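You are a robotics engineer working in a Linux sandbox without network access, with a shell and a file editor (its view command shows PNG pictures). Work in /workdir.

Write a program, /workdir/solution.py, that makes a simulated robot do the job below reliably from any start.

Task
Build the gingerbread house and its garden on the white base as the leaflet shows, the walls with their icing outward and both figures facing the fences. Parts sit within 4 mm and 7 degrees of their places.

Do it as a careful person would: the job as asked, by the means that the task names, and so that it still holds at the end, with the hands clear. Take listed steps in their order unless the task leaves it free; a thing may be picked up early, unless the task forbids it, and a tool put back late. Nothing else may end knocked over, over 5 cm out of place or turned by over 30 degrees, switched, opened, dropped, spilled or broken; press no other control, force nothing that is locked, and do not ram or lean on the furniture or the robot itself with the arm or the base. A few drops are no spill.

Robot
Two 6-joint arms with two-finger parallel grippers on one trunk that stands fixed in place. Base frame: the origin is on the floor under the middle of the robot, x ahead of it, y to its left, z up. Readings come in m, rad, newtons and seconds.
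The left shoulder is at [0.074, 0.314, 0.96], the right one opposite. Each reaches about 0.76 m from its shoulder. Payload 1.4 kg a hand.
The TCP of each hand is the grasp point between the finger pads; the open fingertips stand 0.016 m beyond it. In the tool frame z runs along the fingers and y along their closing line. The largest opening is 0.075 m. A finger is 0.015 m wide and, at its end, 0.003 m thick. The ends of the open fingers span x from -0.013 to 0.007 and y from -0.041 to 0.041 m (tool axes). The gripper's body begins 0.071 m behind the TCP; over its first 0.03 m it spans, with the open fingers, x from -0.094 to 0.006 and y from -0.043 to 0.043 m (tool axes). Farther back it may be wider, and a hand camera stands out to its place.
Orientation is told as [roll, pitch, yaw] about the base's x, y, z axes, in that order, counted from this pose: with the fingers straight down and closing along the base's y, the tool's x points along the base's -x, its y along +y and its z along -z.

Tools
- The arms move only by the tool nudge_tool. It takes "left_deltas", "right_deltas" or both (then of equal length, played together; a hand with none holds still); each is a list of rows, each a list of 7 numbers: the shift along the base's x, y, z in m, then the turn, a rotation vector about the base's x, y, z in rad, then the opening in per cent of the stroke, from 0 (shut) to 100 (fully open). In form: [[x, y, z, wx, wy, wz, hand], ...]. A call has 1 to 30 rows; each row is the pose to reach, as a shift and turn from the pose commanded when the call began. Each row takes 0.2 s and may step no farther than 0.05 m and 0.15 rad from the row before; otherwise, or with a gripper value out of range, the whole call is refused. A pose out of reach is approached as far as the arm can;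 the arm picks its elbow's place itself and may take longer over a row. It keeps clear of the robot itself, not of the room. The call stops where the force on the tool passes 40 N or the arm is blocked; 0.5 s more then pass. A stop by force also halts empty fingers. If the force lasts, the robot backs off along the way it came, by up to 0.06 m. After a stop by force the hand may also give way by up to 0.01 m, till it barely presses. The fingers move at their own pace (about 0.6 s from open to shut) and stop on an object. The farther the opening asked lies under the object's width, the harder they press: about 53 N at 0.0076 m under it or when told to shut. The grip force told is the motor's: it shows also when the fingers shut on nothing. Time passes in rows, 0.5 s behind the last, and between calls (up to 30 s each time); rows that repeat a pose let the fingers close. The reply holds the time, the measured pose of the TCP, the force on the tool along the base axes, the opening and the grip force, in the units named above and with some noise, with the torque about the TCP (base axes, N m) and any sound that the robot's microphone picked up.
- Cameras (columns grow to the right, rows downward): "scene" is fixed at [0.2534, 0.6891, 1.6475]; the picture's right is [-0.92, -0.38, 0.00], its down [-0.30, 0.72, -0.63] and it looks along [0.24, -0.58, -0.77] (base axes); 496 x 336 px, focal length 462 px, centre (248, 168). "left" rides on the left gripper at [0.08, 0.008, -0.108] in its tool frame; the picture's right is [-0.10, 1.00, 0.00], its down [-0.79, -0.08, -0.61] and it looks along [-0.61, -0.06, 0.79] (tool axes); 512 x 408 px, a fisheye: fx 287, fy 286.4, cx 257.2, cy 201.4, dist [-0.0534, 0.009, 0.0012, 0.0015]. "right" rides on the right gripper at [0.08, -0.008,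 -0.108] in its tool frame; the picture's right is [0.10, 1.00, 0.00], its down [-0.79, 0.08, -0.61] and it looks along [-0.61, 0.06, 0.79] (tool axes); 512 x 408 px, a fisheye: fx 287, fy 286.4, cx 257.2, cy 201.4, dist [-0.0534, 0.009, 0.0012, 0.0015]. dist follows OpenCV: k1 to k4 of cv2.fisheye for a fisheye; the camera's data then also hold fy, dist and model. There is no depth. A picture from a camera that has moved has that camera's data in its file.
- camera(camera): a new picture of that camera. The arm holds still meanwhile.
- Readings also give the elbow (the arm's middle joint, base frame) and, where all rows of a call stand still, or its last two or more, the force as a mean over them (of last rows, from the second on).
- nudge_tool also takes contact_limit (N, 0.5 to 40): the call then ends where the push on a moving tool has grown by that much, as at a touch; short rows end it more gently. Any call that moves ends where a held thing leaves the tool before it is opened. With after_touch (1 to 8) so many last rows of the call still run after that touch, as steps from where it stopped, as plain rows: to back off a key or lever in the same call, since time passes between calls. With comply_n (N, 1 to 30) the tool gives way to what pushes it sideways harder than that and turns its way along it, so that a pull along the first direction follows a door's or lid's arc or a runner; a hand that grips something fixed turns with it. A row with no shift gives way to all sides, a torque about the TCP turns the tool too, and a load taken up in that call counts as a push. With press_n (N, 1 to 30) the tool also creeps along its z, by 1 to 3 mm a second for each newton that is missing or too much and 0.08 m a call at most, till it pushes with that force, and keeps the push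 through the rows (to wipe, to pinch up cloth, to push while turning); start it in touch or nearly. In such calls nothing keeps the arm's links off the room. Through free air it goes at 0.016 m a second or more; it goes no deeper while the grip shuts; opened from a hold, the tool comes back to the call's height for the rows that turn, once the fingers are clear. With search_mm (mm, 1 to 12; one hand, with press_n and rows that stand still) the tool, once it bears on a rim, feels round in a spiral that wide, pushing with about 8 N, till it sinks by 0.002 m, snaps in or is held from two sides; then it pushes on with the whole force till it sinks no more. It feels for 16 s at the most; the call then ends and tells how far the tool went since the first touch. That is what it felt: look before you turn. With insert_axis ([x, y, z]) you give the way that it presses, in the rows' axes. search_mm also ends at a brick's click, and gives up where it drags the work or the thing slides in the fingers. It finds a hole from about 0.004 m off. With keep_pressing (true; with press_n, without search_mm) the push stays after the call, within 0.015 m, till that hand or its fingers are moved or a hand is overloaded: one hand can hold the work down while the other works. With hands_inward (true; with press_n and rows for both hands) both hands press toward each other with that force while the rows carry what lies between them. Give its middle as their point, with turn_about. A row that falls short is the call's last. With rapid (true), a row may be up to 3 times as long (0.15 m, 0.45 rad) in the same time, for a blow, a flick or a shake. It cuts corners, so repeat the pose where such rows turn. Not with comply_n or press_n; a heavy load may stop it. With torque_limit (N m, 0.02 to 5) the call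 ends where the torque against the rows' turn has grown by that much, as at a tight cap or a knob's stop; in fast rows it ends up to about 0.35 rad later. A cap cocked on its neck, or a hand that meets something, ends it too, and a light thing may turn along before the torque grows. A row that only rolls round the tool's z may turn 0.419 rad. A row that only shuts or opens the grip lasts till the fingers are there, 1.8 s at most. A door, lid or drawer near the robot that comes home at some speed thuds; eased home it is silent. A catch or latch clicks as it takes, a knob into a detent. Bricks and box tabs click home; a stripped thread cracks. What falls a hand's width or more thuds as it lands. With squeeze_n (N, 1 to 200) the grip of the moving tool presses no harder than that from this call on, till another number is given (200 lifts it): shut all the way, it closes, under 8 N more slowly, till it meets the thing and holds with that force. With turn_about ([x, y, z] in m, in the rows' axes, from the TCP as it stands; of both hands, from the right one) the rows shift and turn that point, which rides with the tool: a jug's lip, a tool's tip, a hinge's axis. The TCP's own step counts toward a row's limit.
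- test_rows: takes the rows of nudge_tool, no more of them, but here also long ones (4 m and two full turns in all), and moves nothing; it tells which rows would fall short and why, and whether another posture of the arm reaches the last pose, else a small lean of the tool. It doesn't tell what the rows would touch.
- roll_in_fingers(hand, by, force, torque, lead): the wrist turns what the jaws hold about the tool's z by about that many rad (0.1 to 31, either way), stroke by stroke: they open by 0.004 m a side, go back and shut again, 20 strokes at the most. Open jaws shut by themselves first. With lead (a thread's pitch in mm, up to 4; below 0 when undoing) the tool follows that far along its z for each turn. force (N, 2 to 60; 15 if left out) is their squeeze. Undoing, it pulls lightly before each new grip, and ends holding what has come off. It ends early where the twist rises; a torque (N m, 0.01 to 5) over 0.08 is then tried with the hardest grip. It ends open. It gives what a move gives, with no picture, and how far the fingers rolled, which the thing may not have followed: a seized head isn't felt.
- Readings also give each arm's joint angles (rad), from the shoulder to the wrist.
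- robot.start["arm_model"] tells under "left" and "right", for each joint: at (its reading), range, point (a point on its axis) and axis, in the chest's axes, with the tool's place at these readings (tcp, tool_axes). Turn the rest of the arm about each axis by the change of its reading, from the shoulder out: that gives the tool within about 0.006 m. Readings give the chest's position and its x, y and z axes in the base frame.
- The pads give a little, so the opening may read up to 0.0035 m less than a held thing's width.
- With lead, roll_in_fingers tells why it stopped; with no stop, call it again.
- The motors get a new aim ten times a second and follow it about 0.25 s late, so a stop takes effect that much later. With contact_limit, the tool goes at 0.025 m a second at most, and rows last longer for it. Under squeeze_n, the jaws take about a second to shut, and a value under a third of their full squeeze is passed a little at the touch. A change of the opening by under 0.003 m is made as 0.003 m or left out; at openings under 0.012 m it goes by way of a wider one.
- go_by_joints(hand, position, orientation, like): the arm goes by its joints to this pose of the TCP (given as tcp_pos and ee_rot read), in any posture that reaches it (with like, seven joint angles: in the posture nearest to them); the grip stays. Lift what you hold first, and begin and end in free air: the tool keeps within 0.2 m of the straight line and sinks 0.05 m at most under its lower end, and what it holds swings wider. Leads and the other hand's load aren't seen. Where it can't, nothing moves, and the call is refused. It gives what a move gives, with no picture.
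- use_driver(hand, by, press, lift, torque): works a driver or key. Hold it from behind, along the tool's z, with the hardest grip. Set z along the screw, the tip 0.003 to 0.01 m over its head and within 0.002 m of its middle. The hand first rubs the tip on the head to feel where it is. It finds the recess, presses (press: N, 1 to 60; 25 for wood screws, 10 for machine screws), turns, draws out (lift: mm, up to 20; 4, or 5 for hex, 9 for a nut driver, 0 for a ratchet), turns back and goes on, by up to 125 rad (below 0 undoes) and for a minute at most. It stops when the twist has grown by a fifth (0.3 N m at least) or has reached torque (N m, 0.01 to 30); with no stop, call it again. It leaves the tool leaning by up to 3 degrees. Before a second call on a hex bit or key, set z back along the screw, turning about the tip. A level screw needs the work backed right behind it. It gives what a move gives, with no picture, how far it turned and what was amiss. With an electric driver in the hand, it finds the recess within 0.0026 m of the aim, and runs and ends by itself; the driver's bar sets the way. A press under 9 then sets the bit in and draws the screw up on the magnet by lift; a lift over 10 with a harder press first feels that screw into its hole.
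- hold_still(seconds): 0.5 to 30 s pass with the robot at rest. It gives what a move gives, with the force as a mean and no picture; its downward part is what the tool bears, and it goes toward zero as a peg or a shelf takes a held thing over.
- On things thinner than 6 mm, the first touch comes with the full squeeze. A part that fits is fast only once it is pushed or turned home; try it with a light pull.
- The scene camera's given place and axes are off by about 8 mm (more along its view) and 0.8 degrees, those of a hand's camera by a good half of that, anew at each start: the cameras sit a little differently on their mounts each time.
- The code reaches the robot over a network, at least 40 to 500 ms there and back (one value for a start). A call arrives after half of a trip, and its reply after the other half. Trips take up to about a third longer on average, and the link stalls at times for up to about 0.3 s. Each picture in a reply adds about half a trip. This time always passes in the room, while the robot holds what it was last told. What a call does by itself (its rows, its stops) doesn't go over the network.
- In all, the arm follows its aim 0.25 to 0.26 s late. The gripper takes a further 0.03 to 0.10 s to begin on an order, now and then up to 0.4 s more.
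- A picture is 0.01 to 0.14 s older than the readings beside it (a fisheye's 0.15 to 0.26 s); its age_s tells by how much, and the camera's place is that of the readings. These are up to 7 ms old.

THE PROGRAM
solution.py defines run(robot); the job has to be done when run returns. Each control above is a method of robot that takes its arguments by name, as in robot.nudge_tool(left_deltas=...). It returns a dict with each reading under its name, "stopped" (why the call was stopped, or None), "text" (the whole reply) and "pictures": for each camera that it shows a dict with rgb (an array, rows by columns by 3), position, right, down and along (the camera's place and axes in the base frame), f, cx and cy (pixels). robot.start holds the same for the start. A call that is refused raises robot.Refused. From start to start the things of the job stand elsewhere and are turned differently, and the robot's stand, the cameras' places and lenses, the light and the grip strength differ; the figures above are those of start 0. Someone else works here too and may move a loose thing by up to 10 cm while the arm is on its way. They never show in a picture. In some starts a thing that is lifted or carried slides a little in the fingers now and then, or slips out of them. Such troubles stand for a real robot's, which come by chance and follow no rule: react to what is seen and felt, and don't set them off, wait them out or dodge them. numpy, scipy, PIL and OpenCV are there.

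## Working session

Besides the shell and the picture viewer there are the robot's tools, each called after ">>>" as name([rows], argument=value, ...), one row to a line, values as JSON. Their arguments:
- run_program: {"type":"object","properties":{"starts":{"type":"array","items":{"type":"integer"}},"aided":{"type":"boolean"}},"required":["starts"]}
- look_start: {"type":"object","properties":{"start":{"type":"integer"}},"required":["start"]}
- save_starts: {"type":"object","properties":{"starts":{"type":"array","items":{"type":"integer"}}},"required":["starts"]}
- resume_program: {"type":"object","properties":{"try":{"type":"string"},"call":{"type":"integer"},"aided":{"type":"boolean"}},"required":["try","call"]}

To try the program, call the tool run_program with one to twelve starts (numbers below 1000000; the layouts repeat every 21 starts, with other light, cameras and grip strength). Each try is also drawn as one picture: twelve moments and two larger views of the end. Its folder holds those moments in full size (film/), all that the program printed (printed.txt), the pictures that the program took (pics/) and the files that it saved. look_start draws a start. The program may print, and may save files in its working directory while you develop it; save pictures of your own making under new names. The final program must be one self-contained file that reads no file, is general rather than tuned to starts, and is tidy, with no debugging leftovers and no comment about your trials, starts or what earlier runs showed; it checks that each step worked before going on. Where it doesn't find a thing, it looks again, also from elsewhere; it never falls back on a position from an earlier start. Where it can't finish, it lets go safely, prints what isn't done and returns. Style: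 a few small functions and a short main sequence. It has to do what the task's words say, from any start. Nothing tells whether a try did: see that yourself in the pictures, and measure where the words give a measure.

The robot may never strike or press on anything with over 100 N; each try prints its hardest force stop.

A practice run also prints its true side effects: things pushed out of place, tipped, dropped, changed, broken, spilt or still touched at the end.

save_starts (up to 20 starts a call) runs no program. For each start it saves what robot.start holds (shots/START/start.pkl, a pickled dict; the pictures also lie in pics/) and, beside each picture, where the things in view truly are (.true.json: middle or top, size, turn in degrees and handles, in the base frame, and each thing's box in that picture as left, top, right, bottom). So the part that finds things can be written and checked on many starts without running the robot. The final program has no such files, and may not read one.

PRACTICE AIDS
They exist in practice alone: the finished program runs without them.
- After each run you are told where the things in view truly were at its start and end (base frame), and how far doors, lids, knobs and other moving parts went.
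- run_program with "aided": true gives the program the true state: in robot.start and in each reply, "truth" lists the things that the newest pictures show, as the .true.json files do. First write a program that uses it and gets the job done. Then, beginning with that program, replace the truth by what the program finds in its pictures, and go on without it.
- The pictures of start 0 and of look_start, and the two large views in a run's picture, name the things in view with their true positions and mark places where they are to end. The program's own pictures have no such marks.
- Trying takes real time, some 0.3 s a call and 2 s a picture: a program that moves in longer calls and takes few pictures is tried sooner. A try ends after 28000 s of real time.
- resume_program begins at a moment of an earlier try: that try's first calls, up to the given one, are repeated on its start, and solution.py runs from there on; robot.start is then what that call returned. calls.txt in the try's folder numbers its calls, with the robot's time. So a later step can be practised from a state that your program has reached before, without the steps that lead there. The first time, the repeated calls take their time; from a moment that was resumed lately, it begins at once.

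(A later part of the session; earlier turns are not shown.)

View /workdir/tmp/m.png

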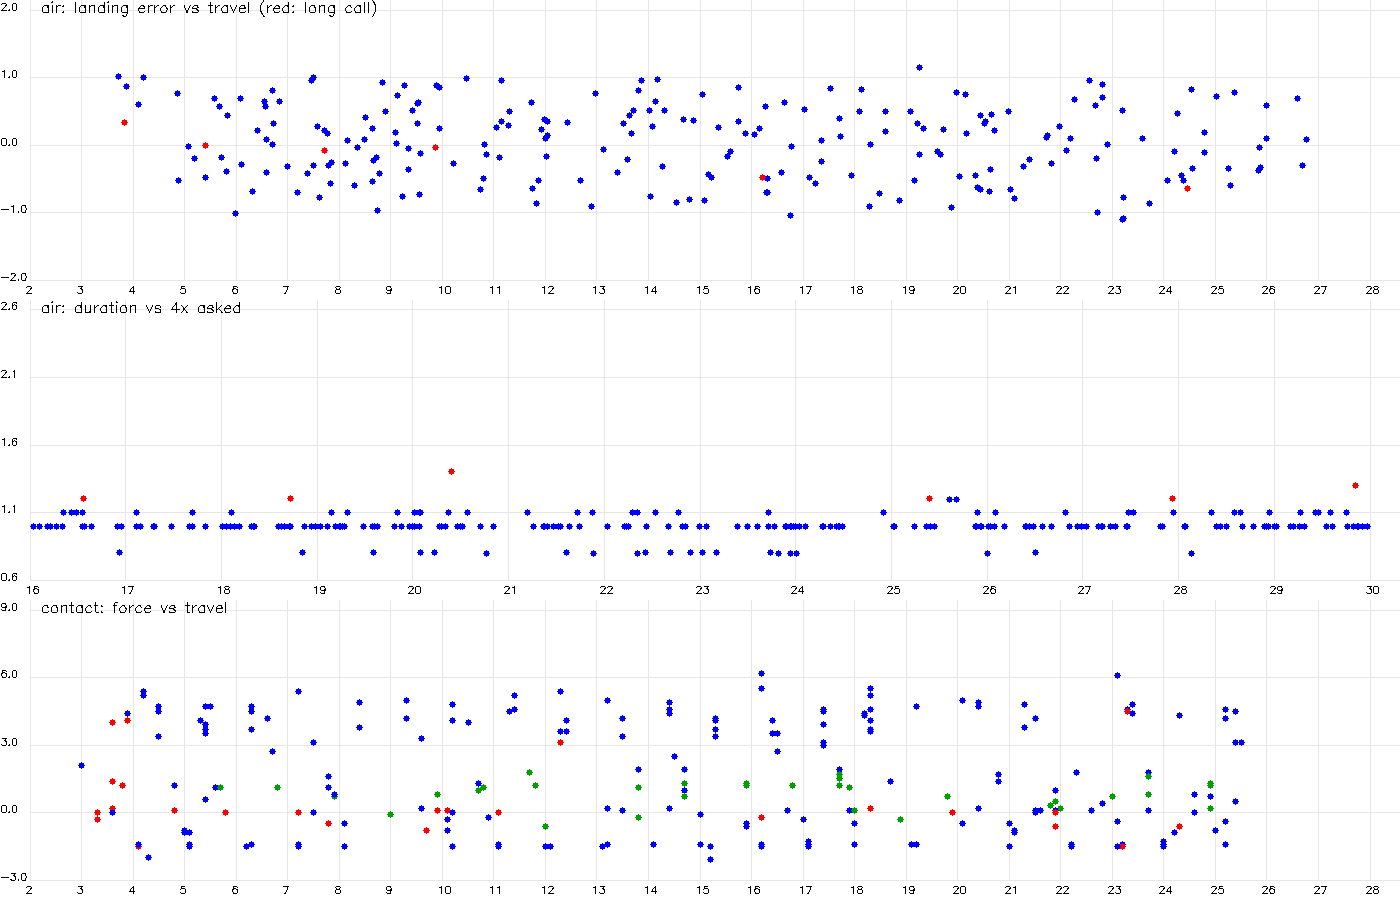

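```bash
cd /workdir; ls; wc -l src/*.py dev/*.py; cat src/p0_head.py src/p1_kin.py src/p2_model.py
```

```text
dev
pics
runs
shots
solution.py
src
start0
tmp
   71 src/p0_head.py
   42 src/p1_kin.py
  136 src/p2_model.py
  262 src/p3_vision.py
  158 src/p4_arm.py
   75 src/p5_room.py
  135 src/p6_scene.py
  103 src/p7_plan.py
  103 src/p8_skills.py
   38 dev/base.py
   49 dev/ctl0.py
   50 dev/ctl1.py
   24 dev/edgeres.py
   65 dev/harness.py
   39 dev/kin.py
   30 dev/lib0.py
   27 dev/m1.py
   13 dev/m2.py
   22 dev/m3.py
   26 dev/m4.py
   16 dev/mont.py
   17 dev/show.py
   90 dev/vis0.py
 1591 total
"""Builds the gingerbread house and its garden as the leaflet shows."""
import collections
import itertools

import cv2
import numpy as np
from scipy.ndimage import gaussian_filter1d
from scipy.spatial.transform import Rotation

MM = 0.001
DEG = np.pi / 180
X, Y, Z = np.eye(3)


class Trouble(Exception):
    """A step did not work out."""


# ---------------------------------------------------------------- poses

def pose(place=(0, 0, 0), turn=(0, 0, 0)):
    """4 x 4 pose(s) from place(s) and rotation vector(s)."""
    place, turn = np.broadcast_arrays(np.asarray(place, float), np.asarray(turn, float))
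    out = np.zeros(place.shape[:-1] + (4, 4))
    out[..., :3, :3] = Rotation.from_rotvec(turn.reshape(-1, 3).copy()).as_matrix().reshape(out.shape[:-2] + (3, 3))
    out[..., :3, 3] = place
    out[..., 3, 3] = 1
    return out


def spin(axis, angle):
    return pose(turn=np.multiply.outer(angle, axis))


def inv(t):
    out = np.zeros_like(t)
    out[..., :3, :3] = np.swapaxes(t[..., :3, :3], -1, -2)
    out[..., :3, 3] = -np.einsum('...ji,...j->...i', t[..., :3, :3], t[..., :3, 3])
    out[..., 3, 3] = 1
    return out


def apply(t, points):
    return np.asarray(points) @ np.swapaxes(t[..., :3, :3], -1, -2) + t[..., None, :3, 3]


def at(t, point):
    return t[..., :3, :3] @ np.asarray(point, float) + t[..., :3, 3]


def rotvec(t):
    return Rotation.from_matrix(t[..., :3, :3]).as_rotvec()


def unit(v):
    return v / (np.linalg.norm(v, axis=-1, keepdims=True) + 1e-12)


def blend(a, b, share):
    """Poses on the straight way from pose a to pose b."""
    share = np.asarray(share, float)[..., None]
    out = pose(turn=share * rotvec(b @ inv(a))) @ a
    out[..., :3, 3] = a[:3, 3] + share * (b[:3, 3] - a[:3, 3])
    return out


def gap(a, b):
    """Distance and angle between two poses."""
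    d = inv(a) @ b
    return np.linalg.norm(d[:3, 3]), np.linalg.norm(rotvec(d))


# ---------------------------------------------------------------- the arms' kinematics

UPPER_ARM, FOREARM, WRIST, ELBOW_ZERO = 0.264, 0.25224, 0.074, 0.24017
FLANGE = pose((0.044, 0, 0.1663))
FINGERS_DOWN = spin(Y, np.pi)
JOINT_MIN = np.array([-2.58, -1.53, 0.45, -1.535, 0.15, -2.059])
JOINT_MAX = np.array([3.01, 2.05, 3.05, 1.535, 2.99, 2.059])


def shoulder(side):
    return np.array([0.06, 0.3 * side, 0.96])


def links(q, side):
    """Shoulder, elbow, first wrist joint and wrist centre; side is 1 for the left arm, -1 for the right."""
    out = np.stack([np.cos(q[..., 0]), -side * np.sin(q[..., 0]), 0 * q[..., 0]], -1)
    points = [shoulder(side) + 0.02 * out]
    for length, lean in ((UPPER_ARM, q[..., 1]), (FOREARM, q[..., 1] + q[..., 2] - ELBOW_ZERO), (WRIST, q[..., 1:4].sum(-1))):
        points.append(points[-1] + length * (np.sin(lean)[..., None] * out + np.cos(lean)[..., None] * Z))
    return points


def forward(q, side):
    return (pose(links(q, side)[-1], -side * q[..., :1] * Z) @ spin(Y, q[..., 1:4].sum(-1) - np.pi)
            @ spin(X, side * (q[..., 4] - np.pi / 2)) @ spin(Z, side * q[..., 5]) @ FINGERS_DOWN @ FLANGE)


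def inverse(t, side):
    """Joint angles for tool pose(s), and the reach to spare in m (negative when out of reach)."""
    wrist = t @ inv(FLANGE) @ FINGERS_DOWN
    v = wrist[..., :3, 3] - shoulder(side)
    heading = np.arctan2(v[..., 1], v[..., 0])
    m = spin(Z, -heading) @ wrist
    lean = np.arctan2(m[..., 0, 2], m[..., 2, 2]) + np.pi
    r = np.hypot(v[..., 0], v[..., 1]) - 0.02 - WRIST * np.sin(lean)
    h = v[..., 2] - WRIST * np.cos(lean)
    bend = np.arccos(np.clip((r * r + h * h - UPPER_ARM ** 2 - FOREARM ** 2) / (2 * UPPER_ARM * FOREARM), -1, 1))
    lift = np.arctan2(r, h) - np.arctan2(FOREARM * np.sin(bend), UPPER_ARM + FOREARM * np.cos(bend))
    q = np.stack([-side * heading, lift, bend + ELBOW_ZERO, lean - lift - bend - ELBOW_ZERO,
                  np.pi / 2 - side * np.arcsin(np.clip(m[..., 1, 2], -1, 1)), side * np.arctan2(m[..., 1, 0], m[..., 1, 1])], -1)
    return q, UPPER_ARM + FOREARM - np.hypot(r, h)


# ---------------------------------------------------------------- shapes (drawn in mm; colours relative to the base's white)

WHITE, HOLE, BLUE, WOOD = (1, 1, 1), (.25, .25, .25), (.4, .52, .64), (.7, .48, .28)
DOUGH, GREEN, PINK, COCOA = (.85, .47, .22), (.28, .52, .18), (.8, .48, .52), (.26, .14, .11)
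RED, YELLOW, GREY = (.8, .17, .2), (.9, .68, .12), (.3, .3, .31)
BASE_TOP, RACK_TOP, GROOVE, THICK = 22, 10, 14, 7


def box(x, y, dx, dy):
    return np.array([(-1, -1), (1, -1), (1, 1), (-1, 1)]) * (dx / 2, dy / 2) + (x, y)


def disc(x, y, radius, corners=12):
    angles = np.arange(corners) * 2 * np.pi / corners
    return np.c_[np.cos(angles), np.sin(angles)] * radius + (x, y)


def mirrored(half):
    """A whole outline from its right half, listed from the foot up."""
    return np.array(half + [(-a, b) for a, b in half[::-1] if a], float)


def level(outline, z):
    return np.c_[outline, np.full(len(outline), z)]


def upright(outline, x):
    return np.c_[np.full(len(outline), x), outline]


class Face:
    """A flat polygon, counter-clockwise from outside, possibly with holes."""

    def __init__(self, corners, colour, holes=()):
        self.colour = np.array(colour, np.float32)
        self.normal = unit(np.cross(corners, np.roll(corners, -1, 0)).sum(0))
        self.loops = [np.vstack([np.linspace(a, b, int(np.linalg.norm(b - a) / 12) + 1, endpoint=False)
                                 for a, b in zip(loop, np.roll(loop, -1, 0))]) * MM for loop in (corners, *holes)]


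def loft(low, high, colour, lid=None):
    sides = zip(low, np.roll(low, -1, 0), np.roll(high, -1, 0), high)
    return [Face(low[::-1], colour), Face(high, lid or colour)] + [Face(np.array(side), colour) for side in sides]


def block(outline, z0, z1, colour, lid=None):
    return loft(level(outline, z0), level(outline, z1), colour, lid)


def plate(outline, colour, icing=()):
    """A part that stands in the y-z plane, with its icing toward -x."""
    return (loft(upright(outline, -THICK / 2), upright(outline, THICK / 2), colour)
            + [Face(upright(patch, -THICK / 2 - 0.3 - 0.05 * i)[::-1], tint) for i, (patch, tint) in enumerate(icing)])


def stroke(a, b, width=2.0):
    side = unit(np.array([b[1] - a[1], a[0] - b[0]])) * width / 2
    return np.array([a + side, b + side, b - side, a - side])


def slotted(outline, top, slots, colour, bevel):
    """A slab with slots (x, y, length along x, length along y) whose rims are bevelled."""
    inside = outline + 4 * np.sign(outline.mean(0) - outline)
    layers = [Face(level(edge, z), colour, [level(box(x, y, dx + wider, dy + wider), z) for x, y, dx, dy in slots])
              for edge, z, wider in ((outline, top, 2 * bevel), (inside, top - bevel, 0))]
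    return block(outline, 0, top, colour)[2:] + layers + [Face(level(inside, top - bevel - 0.2), np.multiply(colour, HOLE))]


def outline_points(faces):
    return np.vstack([loop for face in faces for loop in face.loops])


def skin(faces, spacing=7 * MM):
    """Points spread over the faces of a thing."""
    points = [outline_points(faces)]
    for loop in (face.loops[0] for face in faces):
        points += [loop + (loop.mean(0) - loop) * share for share in (0.25, 0.5, 0.75)]
    points = np.vstack(points)
    return points[np.unique(np.round(points / spacing), axis=0, return_index=True)[1]]


class Body:
    """A rigid thing with a pose in the robot's base frame."""

    def __init__(self, name, faces, place):
        self.name, self.faces, self.pose, self.points = name, faces, place, outline_points(faces)
        self.seat = None


OUTLINES = {
    'gable': mirrored([(52, 0), (52, 45), (71.5, 66), (66, 70.5), (60, 63), (0, 110)]),
    'wall': box(0, 32, 91, 64),
    'figure': mirrored([(17, 0), (17, 14), (12, 39), (25, 39), (25, 50), (5, 50), (10, 56), (10, 63), (6, 68.5), (0, 70)]),
    'fence': mirrored([(33, 0), (33, 37.5)]),
    'forked tree': mirrored([(18, 0), (18, 17), (33, 17), (17, 48), (26, 48), (8.5, 80), (5.5, 80), (4, 78), (4, 44)]),
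    'pointed tree': mirrored([(4, 44), (4, 0), (18, 0), (18, 17), (33, 17), (17, 48), (26, 48), (0, 94)]),
}
CHIMNEY = mirrored([(0, 11.7), (15, 0), (15, 37)])
SHAPES = {
    'gable': plate(OUTLINES['gable'], DOUGH, [(stroke((2 * s, 103), (54 * s, 60)), WHITE) for s in (1, -1)]
                   + [(disc(0, 81, 10), WHITE), (disc(0, 81, 8), DOUGH), (disc(0, 81, 6.5), RED)]
                   + [(disc(32 * s, 39, 4.5), GREEN) for s in (1, -1)]),
    'wall': plate(OUTLINES['wall'], DOUGH),
    'figure': plate(OUTLINES['figure'], DOUGH),
    'fence': plate(OUTLINES['fence'], PINK),
    'forked tree': plate(OUTLINES['forked tree'], GREEN),
    'pointed tree': plate(OUTLINES['pointed tree'], GREEN),
    'stick': block(disc(0, 0, 6), 0, 70, (.9, .6, .6), WHITE),
    'roof': block(box(0, 0, 130, 76), 0, THICK, DOUGH) + block(disc(0, 0, 9.5), THICK, 19, RED)
            + loft(level(disc(0, 0, 9.5), 19), level(disc(0, 0, 6.5), 24), RED)
            + [Face(level(disc(x * s, 0, 6), THICK + 0.8), tint) for x, tint in ((28, YELLOW), (50.5, GREEN)) for s in (1, -1)],
    'chimney': loft(upright(CHIMNEY, -13), upright(CHIMNEY, 13), COCOA) + block(box(0, 0, 26, 30), 37, 40, WHITE),
}
BASE_SLOTS = [(84.5, 0, 8, 106), (-14.5, 0, 8, 106), (35, 44.5, 99, 8), (35, -44.5, 99, 8), (40, -114, 8, 38), (40, -114, 38, 8),
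              (0, 112, 8, 36), (-45, -114, 8, 36), (-90, 52, 8, 68), (-90, -52, 8, 68), (-85, 120, 13.5, 13.5)]
BASE = slotted(box(0, 0, 220, 300), BASE_TOP, BASE_SLOTS, WHITE, 1.2)
RACKED = [('gable', 75, 245), ('gable', 20, 245), ('wall', -35, 245), ('wall', -90, 245), ('figure', -150, 203), ('figure', -150, 287),
          ('fence', -180, 55), ('fence', -180, -55), ('forked tree', -180, -165), ('pointed tree', -180, -268), ('stick', -110, -285)]
RACK_SLOTS = [(x, y, 10, 3 + 2 * abs(OUTLINES[kind][OUTLINES[kind][:, 1] == 0, 0]).max()) for kind, x, y in RACKED[:-1]]
BOARD = (block(box(-40, 0, 360, 660), -12, 0, BLUE) + slotted(box(-39, 245, 272, 150), RACK_TOP, RACK_SLOTS[:6], WOOD, 0.1)
         + slotted(box(-180, -100, 40, 410), RACK_TOP, RACK_SLOTS[6:], WOOD, 0.1) + block(disc(-110, -285, 15), 0, 16, WOOD))


def finger(side):
    """A finger of the shut hand in the tool's frame, from its sections (z, far x, inner y, outer y)."""
    sections = [level(box((far + 6.5) / 2, side * (inner + outer) / 2, 6.5 - far, outer - inner), z)
                for z, far, inner, outer in ((-71, -93, 2.5, 24), (-57, -93, 2.5, 24), (-35, -50, 1.7, 17.5), (-10, -28, 0.8, 7), (15, -6, 0, 2))]
    return [face for a, b in zip(sections, sections[1:]) for face in loft(a, b, GREY)]


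FINGERS = [finger(1), finger(-1)]
PALM = block(box(-44, 0, 100, 86), -90, -63, GREY) + block(disc(-44, 0, 30), -200, -90, GREY) + block(box(-80, 0, 24, 44), -122, -90, GREY)
CUBE = block(box(0, 0, 70, 70), -35, 35, GREY)
CAMERA = block(box(35, 0, 100, 22), -122, -110, GREY) + block(box(88, 0, 32, 44), -130, -96, GREY)
```

```bash
cd /workdir; cat src/p3_vision.py src/p4_arm.py
```

```text
# ---------------------------------------------------------------- pictures, and fitting shapes to them

FINE = 2
PIVOT = np.array([0.5, 0, 0.85])
TONE = np.array([[1 / 3, 1 / 3, 1 / 3], [.8, -.8, 0], [.4, .4, -.8]], np.float32)


class View:
    """A picture with its lens and its pose (x right, y down, z ahead)."""

    def __init__(self, picture):
        self.pose = pose(picture['position'], Rotation.from_matrix(np.c_[picture['right'], picture['down'], picture['along']]).as_rotvec())
        self.focal = np.array([picture['f'], picture.get('fy', picture['f'])])
        self.centre = np.array([picture['cx'], picture['cy']])
        self.dist = picture.get('dist')
        self.rgb = np.asarray(picture['rgb'], np.float32) / 180
        self.size = np.array(self.rgb.shape[1::-1])
        self.masks, self.grid = [], None

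    def bent(self, angle):
        return np.tan(np.minimum(angle, 1.5)) if self.dist is None else angle * np.polyval([*self.dist[::-1], 1], angle ** 2)

    def pixels(self, points):
        """Where points, given in the camera's own frame, show in the picture."""
        off = np.hypot(points[..., :1], points[..., 1:2]) + 1e-12
        return points[..., :2] / off * self.bent(np.arctan2(off, points[..., 2:])) * self.focal + self.centre

    def project(self, points):
        return self.pixels(apply(inv(self.pose), points))

    def sight(self, pixels):
        """Unit rays through pixels, in the camera's own frame."""
        flat = (np.asarray(pixels) - self.centre) / self.focal
        angles = np.linspace(0, 1.5, 3000)
        angle = np.interp(np.linalg.norm(flat, axis=-1, keepdims=True), self.bent(angles), angles)
        return np.concatenate([unit(flat) * np.sin(angle), np.cos(angle)], -1)

    def rays(self):
        if self.grid is None:
            self.grid = self.sight(np.dstack(np.meshgrid(*[(np.arange(n * FINE) + 0.5) / FINE - 0.5 for n in self.size]))).astype(np.float32)
        return self.grid


def render(view, bodies):
    """The colour, the distance and the number of the body (-1 for none) at each sub-pixel."""
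    rays = view.rays()
    depth, shown = np.full(rays.shape[:2], 3, np.float32), np.zeros(rays.shape[:2], np.int32)
    colours, owners = [np.multiply(WOOD, 0.9)], [-1]
    for number, body in enumerate(bodies):
        local = inv(view.pose) @ body.pose
        points = apply(local, body.points)
        dots = np.clip((view.pixels(points) + 0.5) * FINE - 0.5, -9000, 9000)
        end = 0
        for face in body.faces:
            start, ends = end, end + np.cumsum([len(loop) for loop in face.loops])
            end = ends[-1]
            normal = (local[:3, :3] @ face.normal).astype(np.float32)
            offset = float(normal @ points[start])
            x0, y0 = np.maximum(dots[start:end].min(0), 0).astype(int)
            x1, y1 = np.minimum(dots[start:end].max(0) + 2, view.size * FINE).astype(int)
            if offset > -1e-5 or x1 <= x0 or y1 <= y0 or points[start:end, 2].max() < 0:
                continue
            mask = np.zeros((y1 - y0, x1 - x0), np.uint8)
            for a, b in zip([start, *ends], ends):
                cv2.fillPoly(mask, [np.round((dots[a:b] - (x0, y0)) * 16).astype(np.int32)], int(a == start), shift=4)
            distance = offset / np.minimum(rays[y0:y1, x0:x1] @ normal, -1e-6)
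            distance = np.minimum(distance, np.linalg.norm(points[start:end], axis=1).max())
            nearer = (mask > 0) & (distance < depth[y0:y1, x0:x1])
            np.copyto(depth[y0:y1, x0:x1], distance, where=nearer)
            np.copyto(shown[y0:y1, x0:x1], len(colours), where=nearer)
            colours.append(face.colour * (0.8 + 0.2 * body.pose[2, :3] @ face.normal))
            owners.append(number)
    return np.array(colours, np.float32)[shown], depth, np.array(owners, np.int16)[shown]


def showing(bodies, eye, target):
    """How many dots of the first body would show in a small picture taken from the eye toward the target."""
    along = unit(target - eye)
    right = unit(np.cross(along, X + 0.3 * Y))
    view = View(dict(position=eye, right=right, down=np.cross(along, right), along=along, f=70, cx=24, cy=24, rgb=np.zeros((48, 48, 3))))
    return (render(view, bodies)[2] == 0).sum()


def sample(image, pixels):
    pixels = pixels.astype(np.float32)
    return cv2.remap(image, pixels[..., 0], pixels[..., 1], cv2.INTER_LINEAR, borderMode=cv2.BORDER_REPLICATE)


class Edges:
    """Points on the edges that the bodies should show in a view, and how well the picture matches at each shift across them."""
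    STEP, HALF, CELL = 0.5, 6, 4

    def __init__(self, view, bodies, masks, reach):
        colour, depth, owner = render(view, bodies + masks)
        drawn = cv2.GaussianBlur(cv2.resize(colour, tuple(view.size), interpolation=cv2.INTER_AREA) @ TONE.T, (0, 0), 0.8)
        hidden = cv2.dilate((owner[::FINE, ::FINE] >= len(bodies)).astype(np.uint8), np.ones((13, 13))) > 0
        pixels, across = self.strongest(drawn, hidden)
        sides = np.clip(np.round((pixels[:, None] + across[:, None] * [[1.5], [-1.5]] + 0.5) * FINE - 0.5), 0, view.size * FINE - 1).astype(int)
        x, y = sides[np.arange(len(sides)), depth[sides[..., 1], sides[..., 0]].argmin(1)].T
        keep = (owner[y, x] >= 0) & (owner[y, x] < len(bodies))
        pixels, across, x, y = pixels[keep], across[keep], x[keep], y[keep]
        self.view, self.owner, self.pixels, self.across = view, owner[y, x], pixels, across
        self.points = apply(view.pose, view.rays()[y, x] * depth[y, x, None])
        moved = view.project(self.points + 1e-4 * np.eye(3)[:, None]) - view.project(self.points)
        self.slope = (moved * across).sum(-1).T / 1e-4
        self.score = self.match(drawn, cv2.GaussianBlur(view.rgb @ TONE.T, (0, 0), 0.5), round(reach / self.STEP)) if len(x) else np.zeros((0, 3))

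    def strongest(self, drawn, hidden):
        """The strongest straight edge in each cell of the drawing, and the direction across it."""
        gx, gy = cv2.Sobel(drawn, -1, 1, 0), cv2.Sobel(drawn, -1, 0, 1)
        xx, xy, yy = (gx * gx).sum(-1), (gx * gy).sum(-1), (gy * gy).sum(-1)
        power = np.where((np.hypot(xx - yy, 2 * xy) > 0.85 * (xx + yy)) & ~hidden, xx + yy, 0)
        power = cv2.copyMakeBorder(power[4:-4, 4:-4], 4, 4, 4, 4, cv2.BORDER_CONSTANT)
        ridge = np.where(power >= 0.7 * cv2.dilate(xx + yy, np.ones((3, 3))), power, 0)
        rows, columns = np.array(ridge.shape) // self.CELL
        cells = ridge[:rows * self.CELL, :columns * self.CELL].reshape(rows, self.CELL, columns, self.CELL).swapaxes(1, 2).reshape(rows, columns, -1)
        row, column = np.nonzero(cells.max(-1) > 0.12)
        down, right = np.divmod(cells.argmax(-1)[row, column], self.CELL)
        x, y = column * self.CELL + right, row * self.CELL + down
        angle = 0.5 * np.arctan2(2 * xy[y, x], (xx - yy)[y, x])
        return np.c_[x, y], np.c_[np.cos(angle), np.sin(angle)]

    def match(self, drawn, seen, steps):
        def slopes(image, half):
            line = self.pixels[:, None] + self.across[:, None] * (np.arange(-half, half + 1) * self.STEP)[:, None]
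            return np.diff(sample(image, line), axis=1)

        wanted, found = slopes(drawn, self.HALF), slopes(seen, self.HALF + steps)
        found = np.lib.stride_tricks.sliding_window_view(found, 2 * self.HALF, 1)
        power = (wanted ** 2).sum((1, 2))[:, None]
        return np.einsum('nkc,ntck->nt', wanted, found) / np.sqrt(power * (np.einsum('ntck,ntck->nt', found, found) + 0.1 * power))


def twist(motion):
    """The rigid motion (shift, turn) about the pivot."""
    return pose(PIVOT + motion[..., :3], motion[..., 3:]) @ pose(-PIVOT)


def motion_of(t):
    return np.concatenate([at(t, PIVOT) - PIVOT, rotvec(t)], -1)


def loose(things, frame, shifts, turns):
    """A freedom: the things may move together by about so many mm along and degrees about the frame's axes."""
    sizes = np.r_[np.broadcast_to(shifts, 3) * MM, np.broadcast_to(turns, 3) * DEG]
    steps = np.diag(sizes)[sizes > 0] * 1e-3
    return dict.fromkeys(things, motion_of(frame @ pose(steps[:, :3], steps[:, 3:]) @ inv(frame)).T * 1e3)


def search(rates, score, now, spread):
    """Roughly the unknowns that bring most edges onto a match, by sampling ever more narrowly."""
    luck, middle = np.random.default_rng(0), score.shape[1] // 2
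    some = luck.permutation(len(score))[:500]
    rates, reward = rates[some] / Edges.STEP, np.maximum(score[some], 0) ** 3
    mean, cover = now, np.eye(len(now)) * spread ** 2
    for blur in middle * np.geomspace(0.12, 1.2 / middle, 12):
        soft = np.pad(gaussian_filter1d(reward, blur, 1), ((0, 0), (1, 1)), constant_values=reward.mean())
        trials = np.vstack([mean, luck.multivariate_normal(mean, cover, 600, method='cholesky')])
        shifts = np.clip((trials - now) @ rates.T + middle + 1.5, 0, soft.shape[1] - 1).astype(int)
        merit = soft[np.arange(len(some)), shifts].sum(1) - 0.1 * (trials ** 2).sum(1)
        best = trials[np.argsort(-merit)[:40]]
        cover = 0.25 * cover + 0.75 * (best - mean).T @ (best - mean) / len(best)
        mean = best[:15].mean(0)
    return mean


def settle(rates, score, now, guess):
    """Least squares on the nearest matches; gives the unknowns, their covariance and which edges agree."""
    shifts, rows = (np.arange(score.shape[1]) - score.shape[1] // 2) * Edges.STEP, np.arange(len(score))
    for width in (3, 2, 1.5, 1, 1, 0.8):
        expected = rates @ (guess - now)
        k = np.clip((score - 0.15 * ((shifts - expected[:, None]) / width) ** 2).argmax(1), 1, len(shifts) - 2)
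        for _ in range(2):
            k = np.clip(k + np.argmax([score[rows, k + d] for d in (-1, 0, 1)], 0) - 1, 1, len(shifts) - 2)
        before, peak, after = (score[rows, k + d] for d in (-1, 0, 1))
        found = shifts[k] + Edges.STEP * np.clip((after - before) / np.maximum(4 * peak - 2 * before - 2 * after, 1e-6), -1, 1)
        weight = np.clip((peak - 0.4) / 0.4, 0, 1) / (1 + ((found - expected) / width) ** 2) ** 2 / 1.5 ** 2
        cover = np.linalg.inv(np.eye(len(now)) + rates.T * weight @ rates)
        guess = cover @ (rates.T * weight @ (found + rates @ now))
    return guess, cover, (peak > 0.55) & (abs(found - rates @ (guess - now)) < 1.3)


def fit(views, bodies, masks, freedoms, reaches=(14, 4)):
    """Moves views and bodies till the drawing matches the pictures; masks only hide things.

    A freedom maps things to their motions, one column for each unknown of unit spread.
    Gives each freedom's unknowns with their covariance, and for each body how many edge points agree, of how many.
    """
    ends = np.cumsum([0] + [next(iter(freedom.values())).shape[1] for freedom in freedoms])
    basis = collections.defaultdict(lambda: np.zeros((6, ends[-1])))
    for freedom, a, b in zip(freedoms, ends, ends[1:]):
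        for thing, motions in freedom.items():
            basis[thing][:, a:b] = motions
    now = np.zeros(ends[-1])
    for reach in reaches:
        edges = [e for e in (Edges(view, bodies, masks + view.masks, reach) for view in views) if len(e.owner)]
        if not edges:
            raise Trouble('nothing of the kit is in view')
        rates = np.vstack([np.einsum('ni,nik->nk', np.c_[e.slope, np.cross(e.points - PIVOT, e.slope)],
                                     np.array([basis[body] for body in bodies])[e.owner] - basis[e.view]) for e in edges])
        score, owner = np.vstack([e.score for e in edges]), np.concatenate([e.owner for e in edges])
        guess = search(rates, score, now, reach / reaches[0]) if reach > 5 else now
        guess, cover, agree = settle(rates, score, now, guess)
        for thing, motions in basis.items():
            thing.pose = twist(motions @ (guess - now)) @ thing.pose
        now = guess
    return ([(now[a:b], cover[a:b, a:b]) for a, b in zip(ends, ends[1:])],
            {body: np.array([agree[owner == i].sum(), (owner == i).sum()]) for i, body in enumerate(bodies)})


# ---------------------------------------------------------------- finding things by their colours

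def overhead(view, middle, cells, cell):
    """A blank view straight down from the same place, which shows a square of 2 x cells pixels round the middle."""
    offset = (view.pose[:3, 3] - middle) / cell
    return View(dict(position=view.pose[:3, 3], right=X, down=-Y, along=-Z, f=offset[2], cx=cells + offset[0], cy=cells - offset[1],
                     rgb=np.zeros((2 * cells + 1, 2 * cells + 1, 3))))


def tones(rgb):
    """Colours as brightness and two hues, such that shade counts little."""
    total = rgb.sum(-1, keepdims=True) + 0.06
    return np.concatenate([0.14 * np.log(total), rgb @ TONE[1:].T / total], -1)


class Chart:
    """A view redrawn from above, and how badly the known things explain each of its pixels."""

    def __init__(self, view, known, middle, cells, cell):
        self.view, flat = view, overhead(view, middle, cells, cell)
        pixels = view.project(apply(flat.pose, flat.sight(np.dstack(np.meshgrid(*map(np.arange, flat.size))))))
        hidden = cv2.dilate((render(view, view.masks)[2][::FINE, ::FINE] >= 0).astype(np.float32), np.ones((13, 13)))
        hidden[np.linalg.norm(np.dstack(np.meshgrid(*map(np.arange, view.size))) - view.centre, axis=-1) > 290] = 1
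        hidden[[0, -1]] = hidden[:, [0, -1]] = 1
        self.clear, seen = sample(hidden, pixels) < 0.1, sample(view.rgb, pixels)
        drawn, _, owner = (layer[::FINE, ::FINE] for layer in render(flat, known))
        usable = self.clear & (owner >= 0)
        gain = np.median(seen[usable] / drawn[usable], 0) if usable.sum() > 300 else 1
        self.tones = tones(seen / gain)
        self.unexplained = self.misfit(drawn)

    def misfit(self, colour):
        return (1 - np.exp(-((self.tones - tones(colour)) ** 2).sum(-1) / 0.13 ** 2)) * self.clear


def scan(charts, faces, rests, middle, cell):
    """For each way to rest, the place in the charts that a thing explains best, with the area gained in m^2; the best come first."""
    cells, found = int(np.linalg.norm(outline_points(faces), axis=1).max() * 1.3 / cell), []
    palette = np.unique([face.colour for face in faces], axis=0)
    gains = [[(chart.unexplained - chart.misfit(colour * 0.95)).astype(np.float32) for colour in palette] for chart in charts]
    flats = [overhead(chart.view, rests[0][:3, 3] * (1, 1, 0) + middle * Z, cells, cell) for chart in charts]
    for rest in rests:
        total = 0
        for flat, gain in zip(flats, gains):
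            drawn, _, owner = (layer[::FINE, ::FINE] for layer in render(flat, [Body('', faces, rest)]))
            kind = np.where(owner < 0, -1, np.linalg.norm(tones(drawn)[..., None, :] - tones(palette), axis=-1).argmin(-1))
            total = total + sum(cv2.filter2D(layer, -1, (kind == k).astype(np.float32), borderType=cv2.BORDER_CONSTANT) for k, layer in enumerate(gain))
        row, column = np.array(np.unravel_index(total.argmax(), total.shape)) - len(total) // 2
        found.append((total.max() * cell ** 2, pose((middle - rests[0][:3, 3]) * (1, 1, 0) + (column * cell, -row * cell, 0)) @ rest))
    return sorted(found, key=lambda item: -item[0])


# ---------------------------------------------------------------- an arm: its calibration, its hand and its motion

STROKE = 75 * MM
FINGER_SKINS, HAND_SKIN = [skin(faces) for faces in FINGERS], skin(PALM + CAMERA, 11 * MM)


class Arm:
    """Poses are true ones in the base frame; joint angles are as the motors read them."""
    DOUBT = np.array([16, 16, 8, 15, 15, 25] + [10, 15, 20, 40, 20, 20] + [5, 5] + [4, 4, 5, 7, 7, 7]) * 1e-3
    FRICTION, DROOP = np.array([[5, 15, 10, 9, 9.5, 8], [0, -3.5, -6, 0, 0, 0]]) * 1e-3

    def __init__(self, robot, name):
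        self.robot, self.name, self.side = robot, name, 1 if name == 'left' else -1
        self.errors, self.doubt, self.slop = np.zeros(len(self.DOUBT)), np.diag(self.DOUBT), pose()
        self.read(robot.start)
        self.sent, self.aim, self.grip = forward(self.q, self.side), self.q, self.opening
        self.mount = inv(self.sent) @ View(robot.start['pictures'][name]).pose
        self.friction, self.droop = self.FRICTION, self.DROOP
        self.part, self.hold = None, None

    def read(self, reply):
        turn = Rotation.from_euler('xyz', reply[self.name + '_ee_rot']).as_rotvec()
        self.q = inverse(pose(reply[self.name + '_tcp_pos'], turn) @ FINGERS_DOWN, self.side)[0]
        self.opening, self.squeeze, self.reply = reply[self.name + '_opening'], reply[self.name + '_grip_force'], reply

    # The errors are: the arm's footing (6), joint offsets (6), sag of shoulder and wrist (2), the camera's seat (6).
    # The slop is what they left unexplained at the last look.

    @staticmethod
    def offsets(q, errors):
        sag = errors[..., 12:14] * np.sin(np.stack([q[..., 1], q[..., 1:4].sum(-1)], -1))
        return errors[..., 6:12] + sag @ np.eye(6)[[1, 3]]

    def tool_at(self, q, errors=None):
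        errors = self.errors if errors is None else errors
        return self.slop @ twist(errors[..., :6]) @ forward(q + self.offsets(q, errors), self.side)

    def camera_at(self, q, errors=None):
        errors = self.errors if errors is None else errors
        return self.tool_at(q, errors) @ self.mount @ pose(errors[..., 14:17], errors[..., 17:])

    @property
    def tool(self):
        return self.tool_at(self.q)

    def joints(self, tools):
        """Joint angles for tool pose(s), and the leeway in m (a radian of joint travel counts as 0.15 m)."""
        q, spare = inverse(inv(self.slop @ twist(self.errors[:6])) @ tools, self.side)
        q = q - self.offsets(q, self.errors)
        travel = np.minimum(np.delete(q - JOINT_MIN, 2, -1).min(-1), (JOINT_MAX - q).min(-1))
        return q, np.minimum(spare - 4 * MM, 0.15 * (travel - 0.03))

    def hand(self):
        return [Body('hand', PALM, self.tool)] + [Body('hand', faces, self.tool @ pose(Y * side * self.opening / 2))
                                                  for faces, side in zip(FINGERS, (1, -1))]

    def limb(self):
        """Cubes that stand for the forearm, the wrist and the camera."""
        return [Body('arm', CAMERA, self.tool)] + [Body('arm', CUBE, pose(centre)) for centre in self.spheres(self.q)]

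    def load(self):
        return apply(self.hold, skin(self.part.faces)) if self.part else ()

    def view(self):
        view = View(self.robot.camera(camera=self.name)['pictures'][self.name])
        self.q, self.slop = inverse(view.pose @ inv(self.mount), self.side)[0], pose()
        view.pose, view.masks = self.camera_at(self.q), self.hand()
        return view

    def freedom(self, view, riders):
        """How the doubt about the errors would move the view and what rides with the hand."""
        tried = self.errors + self.doubt.T * 1e-3
        moves = [motion_of(place(self.q, tried) @ inv(place(self.q))).T * 1e3 for place in (self.camera_at, self.tool_at)]
        return {view: moves[0], **dict.fromkeys(riders, moves[1])}

    def learn(self, view, unknowns, cover):
        self.errors = self.errors + self.doubt @ unknowns
        self.slop = view.pose @ inv(self.camera_at(self.q))
        self.doubt = np.linalg.cholesky(self.doubt @ cover @ self.doubt.T + np.diag(self.DOUBT * 0.004) ** 2)

    def spheres(self, q):
        """Centres of 4 cm spheres that cover the forearm and the wrist."""
        _, elbow, first, wrist = links(q + self.offsets(q, self.errors), self.side)
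        motor = unit(np.cross(np.cross(Z, wrist - shoulder(self.side)), first - wrist))
        centres = [elbow + (first - elbow) * share for share in (0.2, 0.4, 0.6, 0.8, 1)] + [(first + wrist) / 2, wrist, wrist + 0.06 * motor]
        return apply(twist(self.errors[:6]), np.stack(centres, -2))

    def between(self, a, b, pace):
        distance, angle = gap(forward(a, self.side), forward(b, self.side))
        count = int(max(distance / 0.04, angle / 0.13, abs(b - a).max() / 0.15) / pace) + 1
        return list(np.linspace(a, b, count + 1)[1:])

    def send(self, aims, opening=None, **options):
        """Gives the motors these aims in turn. Losing touch with a thing matters only when it is carried."""
        aims = np.clip(aims, JOINT_MIN - [0, 0, 0.15, 0, 0, 0], JOINT_MAX)
        aims = np.array([step for a, b in zip([self.aim, *aims], aims) for step in self.between(a, b, 1)])
        self.grip = self.grip if opening is None else np.clip(opening, 0, STROKE)
        tools = forward(aims[:30], self.side)
        rows = np.c_[tools[:, :3, 3] - self.sent[:3, 3], rotvec(tools @ inv(self.sent)), np.full(len(tools), min(100, 100 * self.grip / STROKE))]
        reply = self.robot.nudge_tool(**{self.name + '_deltas': rows.tolist()}, **options)
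        self.read(reply)
        self.sent, self.aim, rest = tools[-1], aims[:30][-1], aims[30:]
        if reply['stopped'] or 'out of reach' in reply['text']:
            self.sent, self.aim = forward(self.q, self.side), self.q
            if self.part or 'left the tool' not in (reply['stopped'] or ''):
                raise Trouble(f'the {self.name} arm was stopped: {reply["stopped"] or "out of reach"}')
            rest = aims[abs(aims - self.q).max(1).argmin():]
        if len(rest):
            self.send(rest, **options)

    def follow(self, path, pace=0.7, **options):
        """Goes through joint angles, aiming ahead of each joint by its friction; at rest that lead is taken back."""
        lead, aims = np.clip(self.aim - self.droop - self.q, -self.friction, self.friction), []
        for a, b, speed in zip([self.q, *path], path, np.broadcast_to(pace, len(path))):
            lead = np.where(abs(b - a) > 0.002, np.sign(b - a) * self.friction, lead)
            aims += [step + self.droop + lead for step in self.between(a, b, speed)]
        self.send(aims + [aims[-1], aims[-1], path[-1] + self.droop], **options)

    def glide(self, tools, pace, **options):
        """Goes through tool poses along straight lines."""
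        path = []
        for a, b in zip([self.tool, *tools], tools):
            distance, angle = gap(a, b)
            path += list(self.joints(blend(a, b, np.linspace(0, 1, int(max(distance, 0.15 * angle) / (10 * MM)) + 2)[1:]))[0])
        self.follow(path, pace, **options)

    def approach(self, start, end):
        """Comes slowly to the end pose with all joints under way, and learns their friction and droop from what they miss by."""
        first, last = self.joints(np.array([start, end]))[0]
        way = np.where(last - first > -0.004, 1, -1)
        first = last - way * np.maximum(abs(last - first), 0.02)
        self.follow([first, last + 0.4 * (first - last), last], (0.5, 0.15, 0.07))
        miss = np.clip(last - self.q, -0.008, 0.008)
        self.friction = np.clip(self.friction + 0.3 * miss * way, 0.4 * self.FRICTION, 1.8 * self.FRICTION)
        self.droop = np.clip(self.droop + 0.55 * miss, self.DROOP - 0.012, self.DROOP + 0.012)

    def jaws(self, opening):
        self.send([self.aim], opening)

    def pinch(self, width):
        """Closes lightly on a part and tells whether the jaws hold it.

        Asked for much less than a thin part's width they would crush it, so they try from several openings till they stop just under it.
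        """
        for wider in (13, 18, 13.4, 9, 17.7, 11, 14.3, 8.5, 18.3) if width < 15 * MM else (3, 3.5):
            self.jaws(width + wider * MM)
            before = self.opening
            self.jaws(width - (0.4 if width < 15 * MM else 2.5) * MM)
            note('pinch %.1f > %.1f mm %.1f N' % (before / MM, self.opening / MM, self.squeeze))
            if self.squeeze > 3.3:
                return True
        return False

    def let_go(self, opening):
        self.part = None
        self.send([self.q + self.droop], opening)
```

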